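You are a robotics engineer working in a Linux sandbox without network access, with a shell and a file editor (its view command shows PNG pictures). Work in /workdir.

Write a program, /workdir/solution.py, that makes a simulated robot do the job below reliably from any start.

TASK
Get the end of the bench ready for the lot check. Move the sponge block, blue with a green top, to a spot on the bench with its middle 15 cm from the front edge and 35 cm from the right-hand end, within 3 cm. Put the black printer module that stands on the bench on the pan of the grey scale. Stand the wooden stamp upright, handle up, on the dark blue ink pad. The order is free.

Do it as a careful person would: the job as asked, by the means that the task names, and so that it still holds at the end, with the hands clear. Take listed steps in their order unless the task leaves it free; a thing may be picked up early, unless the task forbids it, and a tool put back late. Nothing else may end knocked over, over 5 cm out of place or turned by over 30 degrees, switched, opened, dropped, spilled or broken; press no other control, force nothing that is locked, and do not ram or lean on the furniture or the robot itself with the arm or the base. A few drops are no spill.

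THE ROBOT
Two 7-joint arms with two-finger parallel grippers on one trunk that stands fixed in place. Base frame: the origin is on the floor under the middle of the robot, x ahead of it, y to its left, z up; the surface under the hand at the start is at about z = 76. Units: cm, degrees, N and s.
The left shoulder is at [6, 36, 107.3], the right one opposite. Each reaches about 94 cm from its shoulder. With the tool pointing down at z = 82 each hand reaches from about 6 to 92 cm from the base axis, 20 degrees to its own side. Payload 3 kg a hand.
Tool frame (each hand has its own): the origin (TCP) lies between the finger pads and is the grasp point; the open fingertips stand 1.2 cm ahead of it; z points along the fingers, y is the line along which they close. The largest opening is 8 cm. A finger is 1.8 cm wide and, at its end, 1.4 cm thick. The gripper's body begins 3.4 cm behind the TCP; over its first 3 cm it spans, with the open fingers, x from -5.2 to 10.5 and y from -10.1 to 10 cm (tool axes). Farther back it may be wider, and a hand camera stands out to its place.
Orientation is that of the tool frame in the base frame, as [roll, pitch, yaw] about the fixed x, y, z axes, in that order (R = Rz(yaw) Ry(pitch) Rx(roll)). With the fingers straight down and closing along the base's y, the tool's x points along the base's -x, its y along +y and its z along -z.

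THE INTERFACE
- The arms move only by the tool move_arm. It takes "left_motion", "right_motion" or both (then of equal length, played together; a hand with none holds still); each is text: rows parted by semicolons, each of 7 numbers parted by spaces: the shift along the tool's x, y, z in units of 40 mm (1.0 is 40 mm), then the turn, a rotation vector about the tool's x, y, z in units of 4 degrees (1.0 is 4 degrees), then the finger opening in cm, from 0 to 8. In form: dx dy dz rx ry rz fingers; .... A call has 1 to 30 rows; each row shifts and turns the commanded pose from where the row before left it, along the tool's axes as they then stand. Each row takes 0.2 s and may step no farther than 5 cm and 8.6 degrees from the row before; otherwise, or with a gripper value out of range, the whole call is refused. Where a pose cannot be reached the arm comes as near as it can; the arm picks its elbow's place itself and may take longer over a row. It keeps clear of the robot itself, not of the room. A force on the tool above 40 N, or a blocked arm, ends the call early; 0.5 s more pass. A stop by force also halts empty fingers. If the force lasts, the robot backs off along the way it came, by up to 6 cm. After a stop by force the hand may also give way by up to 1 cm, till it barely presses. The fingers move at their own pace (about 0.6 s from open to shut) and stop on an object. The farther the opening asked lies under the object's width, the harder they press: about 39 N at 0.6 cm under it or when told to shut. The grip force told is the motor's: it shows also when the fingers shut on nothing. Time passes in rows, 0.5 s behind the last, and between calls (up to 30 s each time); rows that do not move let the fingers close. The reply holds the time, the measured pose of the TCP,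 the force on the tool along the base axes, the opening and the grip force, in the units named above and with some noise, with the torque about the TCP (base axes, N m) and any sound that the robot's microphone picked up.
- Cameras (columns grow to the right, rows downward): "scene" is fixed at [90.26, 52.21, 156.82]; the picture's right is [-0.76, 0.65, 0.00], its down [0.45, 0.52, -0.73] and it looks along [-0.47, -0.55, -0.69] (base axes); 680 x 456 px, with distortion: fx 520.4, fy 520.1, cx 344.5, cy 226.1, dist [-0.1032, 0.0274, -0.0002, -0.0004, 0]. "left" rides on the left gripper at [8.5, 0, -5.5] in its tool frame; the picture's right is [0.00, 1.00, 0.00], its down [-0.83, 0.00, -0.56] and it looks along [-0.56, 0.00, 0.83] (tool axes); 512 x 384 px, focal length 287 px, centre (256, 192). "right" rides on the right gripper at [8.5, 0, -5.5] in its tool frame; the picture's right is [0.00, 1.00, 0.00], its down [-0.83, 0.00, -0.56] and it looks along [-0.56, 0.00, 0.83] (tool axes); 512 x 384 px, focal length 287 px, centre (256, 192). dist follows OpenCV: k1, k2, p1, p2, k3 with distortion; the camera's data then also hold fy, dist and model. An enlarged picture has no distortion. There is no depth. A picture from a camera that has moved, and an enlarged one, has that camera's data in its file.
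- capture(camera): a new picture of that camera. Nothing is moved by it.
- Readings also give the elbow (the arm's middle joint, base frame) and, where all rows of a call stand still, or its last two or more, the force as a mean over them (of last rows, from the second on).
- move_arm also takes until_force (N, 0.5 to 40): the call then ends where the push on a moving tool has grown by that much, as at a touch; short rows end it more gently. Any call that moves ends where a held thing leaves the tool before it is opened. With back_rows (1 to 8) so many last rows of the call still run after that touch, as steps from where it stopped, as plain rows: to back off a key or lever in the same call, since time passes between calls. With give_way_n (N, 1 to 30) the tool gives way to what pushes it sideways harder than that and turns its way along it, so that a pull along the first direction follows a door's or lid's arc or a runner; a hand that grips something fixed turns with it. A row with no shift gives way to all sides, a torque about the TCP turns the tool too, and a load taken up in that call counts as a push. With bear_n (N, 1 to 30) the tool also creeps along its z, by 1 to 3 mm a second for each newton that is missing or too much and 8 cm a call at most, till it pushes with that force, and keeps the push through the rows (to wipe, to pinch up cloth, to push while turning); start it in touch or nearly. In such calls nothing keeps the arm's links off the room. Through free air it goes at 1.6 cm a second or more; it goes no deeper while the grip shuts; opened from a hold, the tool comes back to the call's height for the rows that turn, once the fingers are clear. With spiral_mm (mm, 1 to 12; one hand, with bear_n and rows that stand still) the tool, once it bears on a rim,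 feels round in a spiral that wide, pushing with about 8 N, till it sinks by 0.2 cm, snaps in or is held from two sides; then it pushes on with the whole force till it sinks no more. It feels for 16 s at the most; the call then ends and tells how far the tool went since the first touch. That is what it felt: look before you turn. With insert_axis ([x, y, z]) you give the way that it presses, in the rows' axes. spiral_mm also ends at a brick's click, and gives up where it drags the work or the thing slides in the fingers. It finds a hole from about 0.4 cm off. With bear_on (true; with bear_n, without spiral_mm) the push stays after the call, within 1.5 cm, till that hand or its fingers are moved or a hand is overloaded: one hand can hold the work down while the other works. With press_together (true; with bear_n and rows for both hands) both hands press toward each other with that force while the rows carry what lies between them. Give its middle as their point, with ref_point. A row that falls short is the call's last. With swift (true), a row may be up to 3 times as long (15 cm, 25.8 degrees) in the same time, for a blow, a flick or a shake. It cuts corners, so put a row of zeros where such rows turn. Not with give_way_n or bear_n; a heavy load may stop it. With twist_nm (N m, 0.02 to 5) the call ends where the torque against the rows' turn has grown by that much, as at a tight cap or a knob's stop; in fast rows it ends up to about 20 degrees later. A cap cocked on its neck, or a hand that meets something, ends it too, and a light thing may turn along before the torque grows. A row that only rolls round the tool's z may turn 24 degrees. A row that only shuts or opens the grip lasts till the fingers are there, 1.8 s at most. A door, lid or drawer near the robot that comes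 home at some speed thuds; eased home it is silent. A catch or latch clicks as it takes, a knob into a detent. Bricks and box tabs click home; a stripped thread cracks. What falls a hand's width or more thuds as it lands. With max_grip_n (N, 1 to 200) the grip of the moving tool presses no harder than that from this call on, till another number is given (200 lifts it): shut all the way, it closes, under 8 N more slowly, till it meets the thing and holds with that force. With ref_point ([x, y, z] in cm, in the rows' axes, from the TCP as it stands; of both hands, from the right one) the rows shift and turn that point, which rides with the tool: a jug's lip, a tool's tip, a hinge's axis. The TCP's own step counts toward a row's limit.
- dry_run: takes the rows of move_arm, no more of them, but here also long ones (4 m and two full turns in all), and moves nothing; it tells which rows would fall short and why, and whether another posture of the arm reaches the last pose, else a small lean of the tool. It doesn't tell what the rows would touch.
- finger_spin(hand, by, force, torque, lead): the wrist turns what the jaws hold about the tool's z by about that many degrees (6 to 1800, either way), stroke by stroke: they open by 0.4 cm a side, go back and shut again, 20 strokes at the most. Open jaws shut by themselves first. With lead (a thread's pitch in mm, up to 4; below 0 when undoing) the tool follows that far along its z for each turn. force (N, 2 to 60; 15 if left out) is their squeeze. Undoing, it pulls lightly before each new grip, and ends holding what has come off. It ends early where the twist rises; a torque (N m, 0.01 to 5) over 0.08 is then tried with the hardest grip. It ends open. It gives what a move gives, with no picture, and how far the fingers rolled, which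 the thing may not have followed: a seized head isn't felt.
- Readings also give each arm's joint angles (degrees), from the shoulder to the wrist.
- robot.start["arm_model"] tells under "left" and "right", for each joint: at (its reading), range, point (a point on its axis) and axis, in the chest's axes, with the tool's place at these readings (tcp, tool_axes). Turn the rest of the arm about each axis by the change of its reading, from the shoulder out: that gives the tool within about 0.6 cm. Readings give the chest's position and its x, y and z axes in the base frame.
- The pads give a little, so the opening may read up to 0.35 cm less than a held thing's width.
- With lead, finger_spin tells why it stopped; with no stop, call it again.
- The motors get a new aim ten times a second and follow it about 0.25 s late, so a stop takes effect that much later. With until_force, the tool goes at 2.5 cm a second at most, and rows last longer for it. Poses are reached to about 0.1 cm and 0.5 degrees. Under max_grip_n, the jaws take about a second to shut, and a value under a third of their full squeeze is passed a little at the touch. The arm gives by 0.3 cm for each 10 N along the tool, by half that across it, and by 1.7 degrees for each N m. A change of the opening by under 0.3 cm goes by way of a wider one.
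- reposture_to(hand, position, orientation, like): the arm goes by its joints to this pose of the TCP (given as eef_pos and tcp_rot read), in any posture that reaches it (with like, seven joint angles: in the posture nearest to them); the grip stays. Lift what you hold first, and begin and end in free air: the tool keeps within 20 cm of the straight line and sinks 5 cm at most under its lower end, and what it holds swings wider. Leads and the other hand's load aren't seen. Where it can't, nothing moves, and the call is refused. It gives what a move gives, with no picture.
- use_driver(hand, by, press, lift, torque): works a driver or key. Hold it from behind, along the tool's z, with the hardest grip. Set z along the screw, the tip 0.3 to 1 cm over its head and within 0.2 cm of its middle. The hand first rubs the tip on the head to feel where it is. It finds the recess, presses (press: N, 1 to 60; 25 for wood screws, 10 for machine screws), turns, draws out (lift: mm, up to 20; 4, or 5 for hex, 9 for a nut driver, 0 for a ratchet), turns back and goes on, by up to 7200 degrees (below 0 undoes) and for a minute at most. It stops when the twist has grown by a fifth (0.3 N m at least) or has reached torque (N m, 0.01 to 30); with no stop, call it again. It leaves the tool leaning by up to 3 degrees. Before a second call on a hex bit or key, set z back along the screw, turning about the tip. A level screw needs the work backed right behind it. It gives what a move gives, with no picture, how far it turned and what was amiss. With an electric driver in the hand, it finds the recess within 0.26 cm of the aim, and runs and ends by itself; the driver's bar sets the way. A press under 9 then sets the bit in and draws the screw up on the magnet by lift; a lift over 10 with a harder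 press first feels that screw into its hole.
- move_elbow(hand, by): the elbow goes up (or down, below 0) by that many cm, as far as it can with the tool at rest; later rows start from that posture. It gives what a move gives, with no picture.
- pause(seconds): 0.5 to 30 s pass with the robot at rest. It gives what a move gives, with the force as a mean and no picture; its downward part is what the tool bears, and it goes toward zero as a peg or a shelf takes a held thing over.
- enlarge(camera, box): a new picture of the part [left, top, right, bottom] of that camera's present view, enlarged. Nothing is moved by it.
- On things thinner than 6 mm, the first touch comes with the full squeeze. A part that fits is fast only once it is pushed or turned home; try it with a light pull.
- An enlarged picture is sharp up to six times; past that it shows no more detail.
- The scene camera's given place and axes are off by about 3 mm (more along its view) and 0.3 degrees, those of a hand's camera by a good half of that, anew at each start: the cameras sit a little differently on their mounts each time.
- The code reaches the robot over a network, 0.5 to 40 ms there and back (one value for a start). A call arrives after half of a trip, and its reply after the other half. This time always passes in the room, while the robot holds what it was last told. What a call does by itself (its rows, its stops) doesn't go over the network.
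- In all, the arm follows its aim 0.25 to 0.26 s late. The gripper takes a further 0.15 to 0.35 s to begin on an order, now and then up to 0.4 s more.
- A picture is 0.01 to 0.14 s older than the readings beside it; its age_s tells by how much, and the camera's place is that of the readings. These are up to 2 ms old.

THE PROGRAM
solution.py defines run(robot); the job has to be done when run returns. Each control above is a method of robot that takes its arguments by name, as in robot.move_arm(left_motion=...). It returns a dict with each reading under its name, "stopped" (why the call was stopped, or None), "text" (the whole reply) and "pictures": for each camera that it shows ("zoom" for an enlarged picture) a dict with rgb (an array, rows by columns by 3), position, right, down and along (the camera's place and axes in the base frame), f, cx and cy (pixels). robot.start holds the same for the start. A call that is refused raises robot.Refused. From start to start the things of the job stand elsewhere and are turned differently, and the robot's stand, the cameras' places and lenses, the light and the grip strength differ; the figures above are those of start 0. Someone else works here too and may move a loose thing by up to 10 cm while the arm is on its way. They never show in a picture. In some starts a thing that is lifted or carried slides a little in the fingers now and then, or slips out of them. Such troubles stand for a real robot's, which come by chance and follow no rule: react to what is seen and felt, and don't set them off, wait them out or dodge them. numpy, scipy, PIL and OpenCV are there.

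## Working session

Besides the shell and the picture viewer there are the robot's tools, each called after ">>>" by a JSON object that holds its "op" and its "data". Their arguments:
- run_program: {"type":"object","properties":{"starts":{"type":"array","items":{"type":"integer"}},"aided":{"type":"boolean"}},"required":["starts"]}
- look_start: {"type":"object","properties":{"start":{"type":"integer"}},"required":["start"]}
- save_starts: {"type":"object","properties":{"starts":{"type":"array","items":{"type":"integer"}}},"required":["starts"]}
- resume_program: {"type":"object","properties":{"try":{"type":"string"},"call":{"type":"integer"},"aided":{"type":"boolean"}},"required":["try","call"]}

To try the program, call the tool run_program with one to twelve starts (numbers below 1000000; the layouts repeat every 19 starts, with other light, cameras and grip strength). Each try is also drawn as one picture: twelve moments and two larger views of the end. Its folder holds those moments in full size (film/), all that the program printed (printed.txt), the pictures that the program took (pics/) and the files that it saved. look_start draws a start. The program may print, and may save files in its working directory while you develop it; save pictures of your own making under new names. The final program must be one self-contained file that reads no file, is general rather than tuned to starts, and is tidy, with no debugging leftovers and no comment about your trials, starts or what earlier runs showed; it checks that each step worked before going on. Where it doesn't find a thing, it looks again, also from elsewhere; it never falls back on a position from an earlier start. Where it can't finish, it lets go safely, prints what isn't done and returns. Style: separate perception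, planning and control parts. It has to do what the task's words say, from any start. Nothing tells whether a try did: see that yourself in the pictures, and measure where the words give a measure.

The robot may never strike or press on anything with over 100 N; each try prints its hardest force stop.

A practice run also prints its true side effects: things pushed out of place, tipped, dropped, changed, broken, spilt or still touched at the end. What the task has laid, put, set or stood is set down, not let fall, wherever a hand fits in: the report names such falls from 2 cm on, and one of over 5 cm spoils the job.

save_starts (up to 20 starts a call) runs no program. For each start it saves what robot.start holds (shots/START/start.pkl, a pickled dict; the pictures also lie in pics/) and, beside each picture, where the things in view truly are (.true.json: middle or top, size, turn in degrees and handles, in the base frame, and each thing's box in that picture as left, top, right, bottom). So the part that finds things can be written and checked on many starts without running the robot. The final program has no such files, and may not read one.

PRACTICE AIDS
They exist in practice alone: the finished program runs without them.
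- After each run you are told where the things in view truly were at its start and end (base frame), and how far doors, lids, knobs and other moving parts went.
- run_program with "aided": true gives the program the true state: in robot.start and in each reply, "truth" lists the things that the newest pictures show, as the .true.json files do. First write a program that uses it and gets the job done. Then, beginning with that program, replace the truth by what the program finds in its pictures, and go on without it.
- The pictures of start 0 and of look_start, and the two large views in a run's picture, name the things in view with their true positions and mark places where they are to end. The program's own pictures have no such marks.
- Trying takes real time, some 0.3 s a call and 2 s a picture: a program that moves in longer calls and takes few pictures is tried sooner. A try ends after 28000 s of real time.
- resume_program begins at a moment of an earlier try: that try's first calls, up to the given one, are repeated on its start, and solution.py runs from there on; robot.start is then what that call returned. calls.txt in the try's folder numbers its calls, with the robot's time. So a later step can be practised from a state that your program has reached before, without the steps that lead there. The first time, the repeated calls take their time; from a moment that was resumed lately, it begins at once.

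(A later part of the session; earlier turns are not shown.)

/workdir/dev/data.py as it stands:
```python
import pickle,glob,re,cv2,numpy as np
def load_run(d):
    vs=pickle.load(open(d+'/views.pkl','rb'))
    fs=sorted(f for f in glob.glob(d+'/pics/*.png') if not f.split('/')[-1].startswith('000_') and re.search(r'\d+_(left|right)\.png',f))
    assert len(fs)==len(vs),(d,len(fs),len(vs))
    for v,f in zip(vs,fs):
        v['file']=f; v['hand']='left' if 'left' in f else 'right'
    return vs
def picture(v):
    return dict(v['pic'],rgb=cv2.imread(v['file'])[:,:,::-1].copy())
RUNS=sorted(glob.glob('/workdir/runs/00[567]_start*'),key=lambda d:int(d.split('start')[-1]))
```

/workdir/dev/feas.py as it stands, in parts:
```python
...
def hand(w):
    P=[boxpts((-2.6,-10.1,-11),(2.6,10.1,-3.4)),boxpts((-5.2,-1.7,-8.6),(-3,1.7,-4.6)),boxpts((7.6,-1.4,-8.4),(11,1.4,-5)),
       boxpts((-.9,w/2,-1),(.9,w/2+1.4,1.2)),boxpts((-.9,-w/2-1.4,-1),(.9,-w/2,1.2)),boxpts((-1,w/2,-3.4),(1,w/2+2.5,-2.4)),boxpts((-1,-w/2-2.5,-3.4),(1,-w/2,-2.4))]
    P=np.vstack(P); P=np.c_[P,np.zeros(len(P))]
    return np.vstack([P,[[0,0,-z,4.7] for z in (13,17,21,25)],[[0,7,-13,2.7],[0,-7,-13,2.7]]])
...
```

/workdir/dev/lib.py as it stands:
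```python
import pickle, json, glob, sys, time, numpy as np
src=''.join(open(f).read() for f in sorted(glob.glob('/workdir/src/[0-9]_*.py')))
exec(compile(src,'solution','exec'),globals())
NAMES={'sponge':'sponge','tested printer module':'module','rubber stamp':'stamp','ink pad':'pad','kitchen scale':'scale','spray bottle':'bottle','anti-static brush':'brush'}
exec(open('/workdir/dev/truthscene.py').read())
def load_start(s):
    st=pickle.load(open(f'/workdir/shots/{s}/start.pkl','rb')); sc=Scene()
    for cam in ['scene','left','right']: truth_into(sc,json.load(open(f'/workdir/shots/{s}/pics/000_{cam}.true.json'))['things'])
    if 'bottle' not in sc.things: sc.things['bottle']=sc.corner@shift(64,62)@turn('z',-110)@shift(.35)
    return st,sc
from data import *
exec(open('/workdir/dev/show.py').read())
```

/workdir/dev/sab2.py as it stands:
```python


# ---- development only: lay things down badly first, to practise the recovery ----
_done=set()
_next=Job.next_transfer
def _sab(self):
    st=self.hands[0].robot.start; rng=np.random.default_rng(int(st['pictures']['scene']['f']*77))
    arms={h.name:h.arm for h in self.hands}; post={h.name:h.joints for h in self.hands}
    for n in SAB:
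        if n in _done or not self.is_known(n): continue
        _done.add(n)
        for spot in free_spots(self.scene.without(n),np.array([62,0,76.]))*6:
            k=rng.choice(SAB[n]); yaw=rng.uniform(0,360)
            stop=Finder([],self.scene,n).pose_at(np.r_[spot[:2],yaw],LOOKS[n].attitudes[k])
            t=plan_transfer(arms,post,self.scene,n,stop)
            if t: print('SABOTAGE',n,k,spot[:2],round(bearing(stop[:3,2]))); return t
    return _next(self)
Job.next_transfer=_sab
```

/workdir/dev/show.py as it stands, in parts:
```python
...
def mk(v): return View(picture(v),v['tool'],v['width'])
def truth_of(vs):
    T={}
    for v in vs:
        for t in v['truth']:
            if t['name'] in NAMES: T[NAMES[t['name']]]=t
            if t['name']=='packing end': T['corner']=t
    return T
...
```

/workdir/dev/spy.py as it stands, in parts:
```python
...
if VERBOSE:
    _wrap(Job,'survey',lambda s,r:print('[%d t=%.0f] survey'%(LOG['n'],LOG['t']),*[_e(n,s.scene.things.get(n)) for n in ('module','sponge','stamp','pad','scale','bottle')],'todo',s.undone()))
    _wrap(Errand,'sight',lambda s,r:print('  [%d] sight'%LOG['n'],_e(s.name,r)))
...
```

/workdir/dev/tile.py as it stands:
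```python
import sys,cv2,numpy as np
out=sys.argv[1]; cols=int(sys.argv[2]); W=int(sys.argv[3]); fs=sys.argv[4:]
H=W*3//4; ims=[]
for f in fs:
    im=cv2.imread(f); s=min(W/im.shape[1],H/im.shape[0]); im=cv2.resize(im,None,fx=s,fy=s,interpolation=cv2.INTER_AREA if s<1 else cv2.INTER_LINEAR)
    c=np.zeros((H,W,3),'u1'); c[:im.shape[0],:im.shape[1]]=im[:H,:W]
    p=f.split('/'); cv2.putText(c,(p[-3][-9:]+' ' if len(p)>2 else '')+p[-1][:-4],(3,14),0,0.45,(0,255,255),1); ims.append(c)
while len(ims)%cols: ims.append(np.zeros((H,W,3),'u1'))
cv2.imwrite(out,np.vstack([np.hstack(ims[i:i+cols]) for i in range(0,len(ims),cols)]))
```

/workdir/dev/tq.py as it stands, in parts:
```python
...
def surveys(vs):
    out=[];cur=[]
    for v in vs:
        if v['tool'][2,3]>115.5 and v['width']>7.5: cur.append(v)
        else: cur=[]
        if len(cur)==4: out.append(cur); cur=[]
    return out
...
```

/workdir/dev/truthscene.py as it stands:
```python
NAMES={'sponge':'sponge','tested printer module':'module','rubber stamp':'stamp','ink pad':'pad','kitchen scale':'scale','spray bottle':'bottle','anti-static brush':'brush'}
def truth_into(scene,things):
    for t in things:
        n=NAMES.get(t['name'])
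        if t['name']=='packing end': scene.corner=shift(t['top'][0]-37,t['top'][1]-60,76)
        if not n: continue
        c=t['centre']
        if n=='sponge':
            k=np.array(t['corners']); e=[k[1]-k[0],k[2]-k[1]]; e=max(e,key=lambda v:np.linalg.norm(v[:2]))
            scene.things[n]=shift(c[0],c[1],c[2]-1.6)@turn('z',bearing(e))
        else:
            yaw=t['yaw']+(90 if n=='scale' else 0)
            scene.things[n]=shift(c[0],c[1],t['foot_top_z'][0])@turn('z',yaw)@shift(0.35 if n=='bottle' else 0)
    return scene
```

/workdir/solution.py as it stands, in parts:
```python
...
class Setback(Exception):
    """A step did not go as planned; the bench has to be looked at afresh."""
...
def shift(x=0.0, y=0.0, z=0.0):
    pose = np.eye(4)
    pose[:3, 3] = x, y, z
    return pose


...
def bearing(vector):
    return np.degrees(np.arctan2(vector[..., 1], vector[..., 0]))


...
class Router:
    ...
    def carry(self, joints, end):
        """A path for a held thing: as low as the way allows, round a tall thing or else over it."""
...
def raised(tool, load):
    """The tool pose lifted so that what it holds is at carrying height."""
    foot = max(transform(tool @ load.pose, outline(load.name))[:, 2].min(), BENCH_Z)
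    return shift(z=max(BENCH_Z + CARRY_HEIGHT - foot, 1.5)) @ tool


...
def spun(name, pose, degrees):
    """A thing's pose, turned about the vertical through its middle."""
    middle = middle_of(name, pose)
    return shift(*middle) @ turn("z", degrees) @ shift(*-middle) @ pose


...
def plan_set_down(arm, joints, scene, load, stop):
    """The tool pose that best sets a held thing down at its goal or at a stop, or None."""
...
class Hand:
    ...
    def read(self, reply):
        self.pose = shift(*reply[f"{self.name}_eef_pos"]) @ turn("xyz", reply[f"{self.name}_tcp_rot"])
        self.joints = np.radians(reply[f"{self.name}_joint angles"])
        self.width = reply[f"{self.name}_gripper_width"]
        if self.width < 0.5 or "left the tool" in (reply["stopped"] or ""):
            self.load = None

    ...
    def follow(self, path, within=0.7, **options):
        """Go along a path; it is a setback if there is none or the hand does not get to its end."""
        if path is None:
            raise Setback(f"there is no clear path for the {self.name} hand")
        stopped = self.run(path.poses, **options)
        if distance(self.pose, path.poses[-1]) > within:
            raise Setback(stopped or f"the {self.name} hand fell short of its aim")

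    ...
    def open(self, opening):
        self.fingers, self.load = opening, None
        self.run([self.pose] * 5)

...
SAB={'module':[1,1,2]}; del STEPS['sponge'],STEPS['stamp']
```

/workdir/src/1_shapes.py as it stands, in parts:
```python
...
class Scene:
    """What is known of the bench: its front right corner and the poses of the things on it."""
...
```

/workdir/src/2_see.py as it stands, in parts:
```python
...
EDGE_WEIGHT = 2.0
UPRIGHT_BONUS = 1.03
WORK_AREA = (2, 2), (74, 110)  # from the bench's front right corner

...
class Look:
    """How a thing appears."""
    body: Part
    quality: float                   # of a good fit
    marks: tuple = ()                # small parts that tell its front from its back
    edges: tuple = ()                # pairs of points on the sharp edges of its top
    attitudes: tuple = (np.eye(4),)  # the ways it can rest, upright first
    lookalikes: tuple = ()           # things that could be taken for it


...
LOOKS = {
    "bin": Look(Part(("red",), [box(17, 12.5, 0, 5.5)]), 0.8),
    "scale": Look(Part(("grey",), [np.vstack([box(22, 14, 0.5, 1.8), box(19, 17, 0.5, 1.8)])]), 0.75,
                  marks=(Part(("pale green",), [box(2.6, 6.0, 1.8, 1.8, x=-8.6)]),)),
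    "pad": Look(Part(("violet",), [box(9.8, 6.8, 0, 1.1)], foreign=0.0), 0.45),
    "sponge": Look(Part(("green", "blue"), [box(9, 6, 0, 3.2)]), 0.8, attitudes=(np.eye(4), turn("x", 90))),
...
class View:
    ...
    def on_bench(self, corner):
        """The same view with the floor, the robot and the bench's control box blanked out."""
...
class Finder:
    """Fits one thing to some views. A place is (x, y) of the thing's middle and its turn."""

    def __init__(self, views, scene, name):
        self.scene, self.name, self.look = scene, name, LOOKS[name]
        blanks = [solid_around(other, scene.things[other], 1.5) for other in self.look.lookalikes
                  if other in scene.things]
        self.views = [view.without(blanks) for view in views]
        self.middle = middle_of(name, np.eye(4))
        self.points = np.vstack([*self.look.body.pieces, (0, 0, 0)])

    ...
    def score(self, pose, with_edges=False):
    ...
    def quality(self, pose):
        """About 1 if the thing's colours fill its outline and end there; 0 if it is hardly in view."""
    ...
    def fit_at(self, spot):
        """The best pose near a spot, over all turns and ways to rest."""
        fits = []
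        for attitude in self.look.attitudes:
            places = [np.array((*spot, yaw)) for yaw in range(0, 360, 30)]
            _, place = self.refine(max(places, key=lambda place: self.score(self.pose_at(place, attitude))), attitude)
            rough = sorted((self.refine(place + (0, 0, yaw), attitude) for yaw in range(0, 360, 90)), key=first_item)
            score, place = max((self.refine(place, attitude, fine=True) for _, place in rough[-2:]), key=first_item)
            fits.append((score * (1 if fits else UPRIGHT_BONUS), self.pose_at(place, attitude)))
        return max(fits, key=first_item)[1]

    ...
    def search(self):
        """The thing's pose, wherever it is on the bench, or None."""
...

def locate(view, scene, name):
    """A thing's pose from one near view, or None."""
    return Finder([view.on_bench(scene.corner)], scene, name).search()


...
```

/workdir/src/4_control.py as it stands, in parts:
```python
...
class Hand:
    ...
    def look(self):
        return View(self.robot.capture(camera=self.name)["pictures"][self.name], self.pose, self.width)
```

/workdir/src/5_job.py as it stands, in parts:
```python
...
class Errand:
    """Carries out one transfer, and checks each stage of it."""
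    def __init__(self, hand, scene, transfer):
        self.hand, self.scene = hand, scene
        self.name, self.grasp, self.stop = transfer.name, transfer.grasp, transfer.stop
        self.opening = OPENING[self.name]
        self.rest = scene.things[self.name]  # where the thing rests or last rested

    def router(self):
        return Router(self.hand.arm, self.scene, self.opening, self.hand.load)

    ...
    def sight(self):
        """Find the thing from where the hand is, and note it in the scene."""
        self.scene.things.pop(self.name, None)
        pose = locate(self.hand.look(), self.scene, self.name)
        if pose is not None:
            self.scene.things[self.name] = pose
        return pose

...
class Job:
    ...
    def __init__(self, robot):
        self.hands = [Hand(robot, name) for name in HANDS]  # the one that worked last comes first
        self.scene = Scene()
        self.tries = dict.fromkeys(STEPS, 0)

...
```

>>> {"op": "run_program", "data": {"starts": [0,1,2,3,16,23], "aided": true}}

```text
start 0: the program ran to its end; ended at 147 s after 61 calls; force stops 0; side effects: none; picture: runs/011_start0/film.png
truly, at the start (base frame, cm): sponge middle [45.2, 27.2, 77.6]; packing end top [55.0, 10.0, 76.0], turned -90.0 degrees; tested printer module middle [34.4, 6.0, 77.6], turned -152.0 degrees; kitchen scale pan top [58.8, -35.0, 77.8], turned -90.0 degrees; rubber stamp middle [75.4, -18.1, 79.9], turned -121.0 degrees; ink pad middle [81.9, -9.1, 76.6], turned 175.0 degrees; kitchen scale middle [57.0, -35.0, 76.9], turned -90.0 degrees; kitchen scale tare button middle [48.4, -40.5, 77.9], slid to -0.0 (shut 0.0, open 0.2); lot card middle [63.0, -2.0, 76.0], turned -86.0 degrees; spray bottle trigger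 middle [83.3, 15.4, 98.5], turned to -0.0 degrees (shut 0.0, open 20.0); spray bottle middle [82.0, 12.0, 89.5], turned -110.0 degrees; anti-static brush middle [67.8, 32.3, 77.0], turned -10.0 degrees
truly, at the end (base frame, cm): sponge middle [45.2, 27.2, 77.6]; packing end top [55.0, 10.0, 76.0], turned -90.0 degrees; tested printer module middle [58.6, -34.9, 79.4], turned 165.0 degrees; kitchen scale pan top [58.8, -35.0, 77.8], turned -90.0 degrees; rubber stamp middle [75.4, -18.1, 79.9], turned -121.0 degrees; ink pad middle [81.9, -9.1, 76.6], turned 175.0 degrees; kitchen scale tare button middle [48.4, -40.5, 77.9], slid to -0.0 (shut 0.0, open 0.2); reject bin middle [53.5, 51.0, 78.7], turned -90.0 degrees
truly, parts that move: kitchen scale tare button slides from 0 (shut) to 2 (open) mm: -0 at the start, -0 to -0 on the way, -0 at the end; spray bottle trigger turns from 0 (shut) to 20 (open) degrees: -0 at the start, -0 to -0 on the way, -0 at the end
[13 t=34] survey module:0.4/0-0 todo ['module']
SABOTAGE module 1 [62.  0.] 148
  [15] sight module:0.4/0-0
  [17] sight module:0.6/0-0
  [19] grip left 7.07 tilt 15
  [23] touch True 0.11 7.07
  [26] sight module:0.6/25-25
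[36 t=89] survey module:0.6/25-25 todo ['module']
  [38] sight module:0.2/25-25
  [40] sight module:0.2/25-25
  [42] grip right 7.08 tilt 0
  [48] touch True -0.08 7.08
  [51] sight module:0.2/0-0
[61 t=147] survey module:0.2/0-0 todo []
joints [20.0, -65.0, -40.0, 144.0, -35.0, 94.0, 28.0] [7.0, -56.0, -33.0, 145.0, -27.0, 87.0, 19.0]
The bench is ready for the lot check.

start 1: the program ran to its end; ended at 161 s after 62 calls; force stops 0; side effects: none; picture: runs/011_start1/film.png
truly, at the start (base frame, cm): sponge middle [78.1, 29.0, 77.6]; packing end top [65.0, 15.0, 76.0], turned -90.0 degrees; tested printer module middle [44.1, 3.3, 77.6], turned -39.0 degrees; kitchen scale pan top [68.8, -30.0, 77.8], turned -90.0 degrees; rubber stamp middle [85.3, -13.1, 79.9], turned -58.0 degrees; ink pad middle [63.5, -10.2, 76.6], turned 152.0 degrees; kitchen scale tare button middle [58.4, -35.5, 77.9], slid to -0.0 (shut 0.0, open 0.2); kitchen scale middle [67.0, -30.0, 76.9], turned -90.0 degrees; spray bottle trigger middle [93.3, 20.4, 98.5], turned to -0.0 degrees (shut 0.0, open 20.0); lot card middle [73.0, 3.0, 76.0], turned -86.0 degrees; spray bottle middle [92.0, 17.0, 89.5], turned -110.0 degrees; anti-static brush middle [77.8, 37.3, 77.0], turned -10.0 degrees
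truly, at the end (base frame, cm): sponge middle [78.1, 29.0, 77.6]; packing end top [65.0, 15.0, 76.0], turned -90.0 degrees; tested printer module middle [68.7, -29.9, 79.4], turned -105.0 degrees; kitchen scale pan top [68.8, -30.0, 77.8], turned -90.0 degrees; rubber stamp middle [85.3, -13.1, 79.9], turned -58.0 degrees; ink pad middle [63.5, -10.2, 76.6], turned 152.0 degrees
truly, parts that move: kitchen scale tare button slides from 0 (shut) to 2 (open) mm: -0 at the start, -0 to -0 on the way, -0 at the end; spray bottle trigger turns from 0 (shut) to 20 (open) degrees: -0 at the start, -0 to -0 on the way, -0 at the end
[13 t=37] survey module:0.3/0-0 todo ['module']
SABOTAGE module 1 [66.  8.] 17
  [15] sight module:0.2/0-0
  [17] sight module:0.2/0-0
  [19] grip right 7.07 tilt 15
  [23] touch True 0.15 7.07
  [26] sight module:0.0/25-26
[36 t=92] survey module:0.0/25-26 todo ['module']
  [39] sight module:0.1/25-26
  [41] sight module:0.2/25-26
  [43] grip right 7.06 tilt 0
  [48] touch True -0.01 7.06
  [51] sight module:0.1/0-0
  [57] REPOSTURE
[62 t=161] survey module:0.1/0-0 todo []
joints [-38.0, -46.0, -1.0, 147.0, -1.0, 79.0, -9.0] [-12.0, -49.0, -21.0, 146.0, -16.0, 82.0, 7.0]
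The bench is ready for the lot check.

start 2: the program ran to its end; ended at 137 s after 52 calls; force stops 0; side effects: none; picture: runs/011_start2/film.png
truly, at the start (base frame, cm): sponge middle [55.0, 19.0, 77.6]; packing end top [65.0, 20.0, 76.0], turned -90.0 degrees; tested printer module middle [42.2, 27.0, 77.6], turned -6.0 degrees; kitchen scale pan top [68.8, -25.0, 77.8], turned -90.0 degrees; rubber stamp middle [84.0, 1.1, 79.9], turned 110.0 degrees; ink pad middle [54.9, -3.1, 76.6], turned -88.0 degrees; kitchen scale middle [67.0, -25.0, 76.9], turned -90.0 degrees; kitchen scale tare button middle [58.4, -30.5, 77.9], slid to -0.0 (shut 0.0, open 0.2); lot card middle [73.0, 8.0, 76.0], turned -86.0 degrees; anti-static brush middle [77.9, 42.3, 77.0], turned -10.0 degrees; spray bottle trigger middle [93.3, 25.4, 98.5], turned to -0.0 degrees (shut 0.0, open 20.0); spray bottle middle [92.0, 22.0, 89.5], turned -110.0 degrees
truly, at the end (base frame, cm): sponge middle [55.0, 19.0, 77.6]; packing end top [65.0, 20.0, 76.0], turned -90.0 degrees; tested printer module middle [68.5, -24.8, 79.4], turned -60.0 degrees; kitchen scale pan top [68.8, -25.0, 77.8], turned -90.0 degrees; rubber stamp middle [84.0, 1.1, 79.9], turned 110.0 degrees; ink pad middle [54.9, -3.1, 76.6], turned -88.0 degrees
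truly, parts that move: kitchen scale tare button slides from 0 (shut) to 2 (open) mm: -0 at the start, -0 to -0 on the way, -0 at the end; spray bottle trigger turns from 0 (shut) to 20 (open) degrees: -0 at the start, -0 to -0 on the way, -0 at the end
[13 t=39] survey module:0.6/27-0 todo ['module']
SABOTAGE module 1 [70. -4.] -15
  [16] sight module:0.2/0-0
The module needs another look: it does not lie as it was seen
[26 t=73] survey module:0.2/0-0 todo ['module']
  [29] sight module:0.3/0-0
  [31] sight module:0.3/0-0
  [33] grip right 5.71 tilt 0
  [39] touch True 0.01 5.71
  [42] sight module:0.3/0-0
[52 t=137] survey module:0.3/0-0 todo []
joints [-19.0, -48.0, -16.0, 147.0, -12.0, 80.0, 2.0] [-13.0, -49.0, -20.0, 147.0, -15.0, 82.0, 6.0]
The bench is ready for the lot check.

start 3: the program ran to its end; ended at 253 s after 106 calls; force stops 0; side effects: none; picture: runs/011_start3/film.png
truly, at the start (base frame, cm): sponge middle [60.1, 22.3, 77.6]; packing end top [65.0, 20.0, 76.0], turned -90.0 degrees; tested printer module middle [60.1, 8.8, 77.6], turned -110.0 degrees; kitchen scale pan top [68.8, -25.0, 77.8], turned -90.0 degrees; rubber stamp middle [90.8, 4.0, 79.9], turned 22.0 degrees; ink pad middle [73.5, -3.3, 76.6], turned -169.0 degrees; kitchen scale tare button middle [58.4, -30.5, 77.9], slid to -0.0 (shut 0.0, open 0.2); kitchen scale middle [67.0, -25.0, 76.9], turned -90.0 degrees; lot card middle [73.0, 8.0, 76.0], turned -86.0 degrees; anti-static brush middle [77.8, 42.3, 77.0], turned -10.0 degrees; spray bottle trigger middle [93.3, 25.4, 98.5], turned to -0.0 degrees (shut 0.0, open 20.0)
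truly, at the end (base frame, cm): sponge middle [60.1, 22.3, 77.6]; packing end top [65.0, 20.0, 76.0], turned -90.0 degrees; tested printer module middle [69.0, -24.9, 79.4], turned -135.0 degrees; kitchen scale pan top [68.8, -25.0, 77.8], turned -90.0 degrees; rubber stamp middle [90.8, 4.0, 79.9], turned 22.0 degrees; ink pad middle [73.5, -3.3, 76.6], turned -169.0 degrees
truly, parts that move: kitchen scale tare button slides from 0 (shut) to 2 (open) mm: -0 at the start, -0 to -0 on the way, -0 at the end; spray bottle trigger turns from 0 (shut) to 20 (open) degrees: -0 at the start, -0 to -0 on the way, -0 at the end
[13 t=37] survey module:0.4/0-0 todo ['module']
SABOTAGE module 1 [54.  4.] -15
  [15] sight module:0.5/0-0
  [17] sight module:0.5/0-0
  [19] grip left 7.03 tilt 15
  [23] touch True 0.23 7.03
  [26] sight module:0.3/25-25
[36 t=90] survey module:0.3/25-25 todo ['module']
  [38] sight module:0.0/25-25
  [40] sight module:0.0/25-25
  [42] grip right 7.08 tilt 15
  [44 t=113] stopped in row 15 (right hand): the held thing left the tool; the commanded pose is now th
  [47] sight module:0.1/25-25
The module needs another look: stopped in row 15 (right hand): the held thing left the tool; the commanded pose is now the measured one
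[57 t=139] survey module:0.1/25-25 todo ['module']
  [59] sight module:0.2/0-25
The module needs another look: it does not lie as it was seen
[69 t=166] survey module:0.2/0-25 todo ['module']
  [71] sight module:0.1/25-25
The module needs another look: it does not lie as it was seen
[81 t=194] survey module:0.1/25-25 todo ['module']
  [83] sight module:0.0/25-25
  [85] sight module:0.1/25-25
  [87] grip right 7.07 tilt 15
  [92] touch True -0.03 7.07
  [95] sight module:0.0/0-0
  [101] REPOSTURE
[106 t=253] survey module:0.0/0-0 todo []
joints [-32.0, -46.0, -6.0, 147.0, -5.0, 79.0, -5.0] [-9.0, -50.0, -23.0, 146.0, -18.0, 82.0, 9.0]
The bench is ready for the lot check.

start 16: the program ran to its end; ended at 141 s after 60 calls; force stops 0; side effects: none; picture: runs/011_start16/film.png
truly, at the start (base frame, cm): sponge middle [63.7, 24.4, 77.6]; packing end top [55.0, 20.0, 76.0], turned -90.0 degrees; tested printer module middle [45.1, -5.8, 77.6], turned -173.0 degrees; kitchen scale pan top [58.8, -25.0, 77.8], turned -90.0 degrees; rubber stamp middle [82.1, 11.5, 79.9], turned -12.0 degrees; ink pad middle [60.3, -8.9, 76.6], turned -95.0 degrees; spray bottle trigger middle [83.3, 25.4, 98.5], turned to -0.0 degrees (shut 0.0, open 20.0); kitchen scale middle [57.0, -25.0, 76.9], turned -90.0 degrees; spray bottle middle [82.0, 22.0, 89.5], turned -110.0 degrees; lot card middle [63.0, 8.0, 76.0], turned -86.0 degrees; anti-static brush middle [67.9, 42.3, 77.0], turned -10.0 degrees
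truly, at the end (base frame, cm): sponge middle [63.7, 24.4, 77.6]; packing end top [55.0, 20.0, 76.0], turned -90.0 degrees; tested printer module middle [58.4, -24.9, 79.4], turned 120.0 degrees; kitchen scale pan top [58.8, -25.0, 77.8], turned -90.0 degrees; rubber stamp middle [82.1, 11.5, 79.9], turned -12.0 degrees; ink pad middle [60.3, -8.9, 76.6], turned -95.0 degrees; reject bin middle [53.5, 61.0, 78.7], turned -90.0 degrees
truly, parts that move: spray bottle trigger turns from 0 (shut) to 20 (open) degrees: -0 at the start, -0 to -0 on the way, -0 at the end; kitchen scale tare button slides from 0 (shut) to 2 (open) mm: -0 at the start, -0 to -0 on the way, -0 at the end
[13 t=33] survey module:0.1/0-0 todo ['module']
SABOTAGE module 1 [50.  8.] 68
  [15] sight module:0.2/0-0
  [17] sight module:0.2/0-0
  [19] grip right 7.05 tilt 0
  [23] touch True 0.20 7.05
  [26] sight module:0.2/0-0
[36 t=86] survey module:0.2/0-0 todo ['module']
  [38] sight module:0.1/0-0
  [40] sight module:0.1/0-0
  [42] grip right 5.74 tilt 0
  [47] touch True -0.01 5.74
  [50] sight module:0.1/0-0
[60 t=141] survey module:0.1/0-0 todo []
joints [7.0, -57.0, -33.0, 145.0, -27.0, 87.0, 19.0] [-12.0, -50.0, -21.0, 147.0, -16.0, 81.0, 7.0]
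The bench is ready for the lot check.

start 23: the program ran to its end; ended at 149 s after 61 calls; force stops 0; side effects: none; picture: runs/011_start23/film.png
truly, at the start (base frame, cm): sponge middle [60.5, 20.3, 77.6]; packing end top [55.0, 10.0, 76.0], turned -90.0 degrees; tested printer module middle [42.9, 21.0, 77.6], turned 136.0 degrees; kitchen scale pan top [58.8, -35.0, 77.8], turned -90.0 degrees; rubber stamp middle [79.6, 1.1, 79.9], turned -20.0 degrees; ink pad middle [67.7, -20.0, 76.6], turned 175.0 degrees; spray bottle trigger middle [83.3, 15.4, 98.5], turned to -0.0 degrees (shut 0.0, open 20.0); kitchen scale middle [57.0, -35.0, 76.9], turned -90.0 degrees; kitchen scale tare button middle [48.4, -40.5, 77.9], slid to -0.0 (shut 0.0, open 0.2); spray bottle middle [82.0, 12.0, 89.5], turned -110.0 degrees; anti-static brush middle [67.9, 32.3, 77.0], turned -10.0 degrees; lot card middle [63.0, -2.0, 76.0], turned -86.0 degrees; emergency stop button middle [73.5, 52.0, 83.8], slid to 0.0 (shut 0.0, open 0.7)
truly, at the end (base frame, cm): sponge middle [60.5, 20.3, 77.6]; packing end top [55.0, 10.0, 76.0], turned -90.0 degrees; tested printer module middle [58.9, -35.2, 79.4], turned 30.0 degrees; kitchen scale pan top [58.8, -35.0, 77.8], turned -90.0 degrees; rubber stamp middle [79.6, 1.1, 79.9], turned -20.0 degrees; ink pad middle [67.7, -20.0, 76.6], turned 175.0 degrees; kitchen scale tare button middle [48.4, -40.5, 77.9], slid to -0.0 (shut 0.0, open 0.2); reject bin middle [53.5, 51.0, 78.7], turned -90.0 degrees
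truly, parts that move: spray bottle trigger turns from 0 (shut) to 20 (open) degrees: -0 at the start, -0 to -0 on the way, -0 at the end; kitchen scale tare button slides from 0 (shut) to 2 (open) mm: -0 at the start, -0 to -0 on the way, -0 at the end; emergency stop button slides from 0 (shut) to 7 (open) mm: 0 at the start, 0 to 0 on the way, 0 at the end
[13 t=35] survey module:0.1/0-0 todo ['module']
SABOTAGE module 2 [62.  0.] -35
  [16] sight module:0.1/0-0
  [18] sight module:0.2/0-0
  [20] grip right 7.05 tilt 0
  [24] touch True 0.14 7.05
  [27] sight module:0.2/25-25
[37 t=93] survey module:0.2/25-25 todo ['module']
  [39] sight module:0.2/25-25
  [41] sight module:0.2/25-25
  [43] grip right 7.08 tilt 0
  [48] touch True -0.09 7.08
  [51] sight module:0.0/0-0
[61 t=149] survey module:0.0/0-0 todo []
joints [-42.0, -46.0, 2.0, 147.0, 1.0, 79.0, -11.0] [-13.0, -49.0, -20.0, 146.0, -15.0, 81.0, 6.0]
The bench is ready for the lot check.
```

```bash
cd /workdir; cat > dev/t3.py <<'EOF'
import sys; sys.path.insert(0,'dev')
from lib import *
from multiprocessing import Pool
np.set_printoptions(suppress=True,linewidth=200,precision=2)
def scores(f,spot):
    out=[]
    keep=f.look.attitudes
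    for a in keep:
        f.look=copy(f.look); f.look.attitudes=(a,); p=f.fit_at(spot); out.append((f.score(p,True),p))
    f.look.attitudes=keep
    return out
def one(d):
    R=[]; sc=Scene()
    for v in load_run(d):
        truth_into(sc,v['truth'] or []); T=truth_of([dict(v,truth=v['truth'] or [])]).get('module')
        if not T or v['width']<7.5 or not 3<np.linalg.norm(v['tool'][:3,3]-T['centre'])<13: continue
        view=mk(v).on_bench(sc.corner); f=Finder([view],sc,'module'); s=scores(f,np.array(T['centre'][:2]))
        a=np.array([x[0] for x in s]); a[0]*=UPRIGHT_BONUS
        R.append((d[-11:],v['n'],T['tilt'],a/a.max(),f.quality(s[a.argmax()][1])))
    return R
if __name__=='__main__':
    R=sum(Pool(2).map(one,sys.argv[1:]),[])
    for r in R:
        a=r[3]; m=a[0]-a[1:].max()
        if (r[2]>10 and m>-0.08) or (r[2]<10 and m<0.05) or r[4]<.9: print(*r)
    print(len(R),'min q',min(r[4] for r in R))
EOF
OMP_NUM_THREADS=1 python dev/t3.py runs/009_* runs/010_* runs/011_*; python dev/tile.py dev/t.png 3 420 runs/011_start3/pics/0{38,47,59,71,83,95}_*.png
```

```text
/011_start1 51 0 [1.   0.98 0.76 0.47 0.47] 1.7717068
011_start23 27 25 [0.96 1.   0.82 0.5  0.59] 2.0108602
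/011_start3 26 25 [0.96 1.   0.65 0.5  0.49] 2.4421976
/011_start3 38 25 [0.98 1.   0.71 0.7  0.73] 2.1565094
/011_start3 59 25 [1.   0.98 0.85 0.63 0.7 ] 1.8097401
/011_start3 83 25 [0.96 1.   0.81 0.61 0.67] 1.809822
63 min q 1.439878[ WARN:0@0.008] global loadsave.cpp:275 findDecoder imread_('runs/011_start3/pics/038_*.png'): can't open/read file: check file path/integrity
Traceback (most recent call last):
  File "/workdir/dev/tile.py", line 5, in <module>
    im=cv2.imread(f); s=min(W/im.shape[1],H/im.shape[0]); im=cv2.resize(im,None,fx=s,fy=s,interpolation=cv2.INTER_AREA if s<1 else cv2.INTER_LINEAR)
                              ^^^^^^^^
AttributeError: 'NoneType' object has no attribute 'shape'
```

View /workdir/dev/t.png

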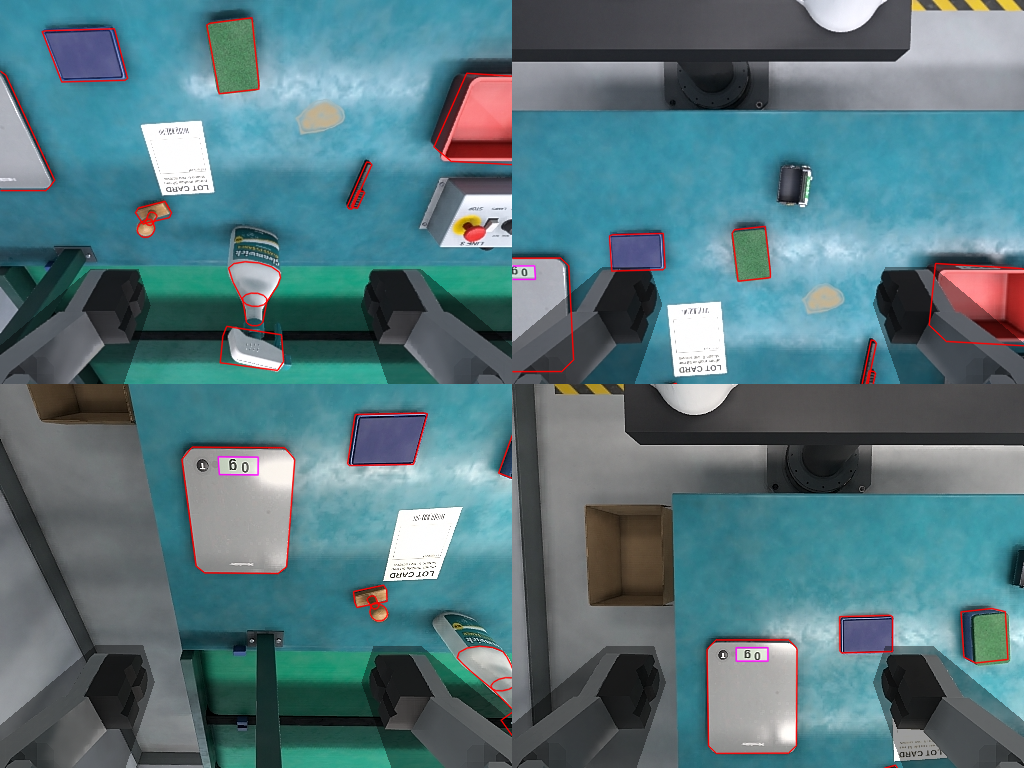

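```bash
cd /workdir; cat > dev/t4.py <<'EOF'
import sys; sys.path.insert(0,'dev')
from t3 import *
from tq import surveys
def one2(d):
    R=[]; vs=load_run(d); sc=Scene()
    for v in vs: v['truth']=v['truth'] or []
    for g in surveys(vs)[:2]:
        for v in g: truth_into(sc,v['truth'])
        T=truth_of(g).get('module')
        if not T or sc.corner is None: continue
        f=Finder([mk(v).on_bench(sc.corner) for v in g],sc,'module'); a=np.array([x[0] for x in scores(f,np.array(T['centre'][:2]))])
        R.append(('far',T['tilt'],a[1:].max()/a[0]))
    for r in one(d): R.append(('near',r[2],r[3][1:].max()/r[3][0]*UPRIGHT_BONUS))
    return R
if __name__=='__main__':
    R=sum(Pool(2).map(one2,RUNS+sorted(glob.glob('runs/009_*')+glob.glob('runs/01[01]_*'))),[])
    for k in ('far','near'):
        print(k,'upright',np.sort([r[2] for r in R if r[0]==k and r[1]<10])[-12:],len([r for r in R if r[0]==k and r[1]<10]))
        print(k,'rocked',np.sort([r[2] for r in R if r[0]==k and r[1]>10]))
EOF
OMP_NUM_THREADS=1 python dev/t4.py
```

```text
far upright [0.95 0.96 0.96 0.96 0.96 0.97 0.98 0.99 1.01 1.02 1.03 1.07] 53
far rocked [0.99 1.04 1.1  1.18 1.19 1.29 1.3 ]
near upright [0.85 0.86 0.87 0.88 0.89 0.89 0.91 0.92 0.93 0.97 0.98 1.01] 82
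near rocked [1.01 1.05 1.07 1.07 1.07 1.1  1.12 1.18 1.19 1.23 1.23 1.24 1.25 1.25 1.26 1.27 1.3  1.3  1.36 1.38 1.41 1.41]
```

```bash
cd /workdir; python - <<'EOF'
def sub(path, old, new):
    s=open(path).read(); assert old in s,(path,old); open(path,'w').write(s.replace(old,new,1))
S='src/2_see.py'
sub(S,'UPRIGHT_BONUS = 1.03\n','EXPECTED_BONUS = 1.08  # a thing is taken to rest as expected unless another attitude scores this much better\n')
sub(S,'''    def __init__(self, views, scene, name):
        self.scene, self.name, self.look = scene, name, LOOKS[name]
''','''    def __init__(self, views, scene, name, expected=np.eye(4)):
        self.scene, self.name, self.look = scene, name, LOOKS[name]
        self.attitudes = sorted(self.look.attitudes, key=lambda attitude: -attitude[2, :3] @ expected[2, :3])
''')
sub(S,'        for attitude in self.look.attitudes:\n            places','        for attitude in self.attitudes:\n            places')
sub(S,'(1 if fits else UPRIGHT_BONUS)','(1 if fits else EXPECTED_BONUS)')
sub(S,'# the ways it can rest, upright first','# the ways it can rest')
sub(S,'''def locate(view, scene, name):
    """A thing's pose from one near view, or None."""
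    return Finder([view.on_bench(scene.corner)], scene, name).search()''','''def locate(view, scene, name, expected):
    """A thing's pose from one near view, or None."""
    return Finder([view.on_bench(scene.corner)], scene, name, expected).search()''')
sub('src/5_job.py','locate(self.hand.look(), self.scene, self.name)','locate(self.hand.look(), self.scene, self.name, self.rest)')
sub('dev/sab2.py',"k=rng.choice(SAB[n]); yaw=rng.uniform(0,360)","k=rng.choice(SAB[n]); yaw=rng.uniform(0,360)")
sub('dev/sab2.py',"            t=plan_transfer","            if n=='stamp': stop=spun(n,stop,rng.uniform(-30,30)-bearing(stop[:3,2]))\n            t=plan_transfer")
EOF
cat >> dev/sab2.py <<'EOF'
_bring=Errand.bring
def _topple(self):
    h=self.hand
    if self.name=='stamp' and 'topple' not in _done:
        _done.add('topple'); rng=np.random.default_rng(int(h.robot.start['pictures']['scene']['f']*77))
        pad=self.scene.things['pad']; d=(np.linalg.inv(pad)@h.pose)[:2,3]; k=int(abs(d[1])/3.5>abs(d[0])/5); off=np.zeros(3); off[k]=np.sign(d[k])*((5,3.5)[k]+rng.uniform(.2,1.2))
        tool=plan_set_down(h.arm,h.joints,self.scene,h.load,None)
        h.follow(self.router().carry(h.joints,shift(*pad[:3,:3]@off)@raised(tool,h.load))); h.open(6); raise Setback('SABOTAGE drop on the edge')
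    return _bring(self)
Errand.bring=_topple
EOF
(cat src/[0-9]_*.py dev/spy.py dev/sab2.py; echo "SAB={}; del STEPS['sponge'],STEPS['module']") | sed "s/('module','sponge','stamp','pad','scale','bottle')/['stamp','pad']/" > solution.py; python -c "import solution"
```

```text
(no output)
```

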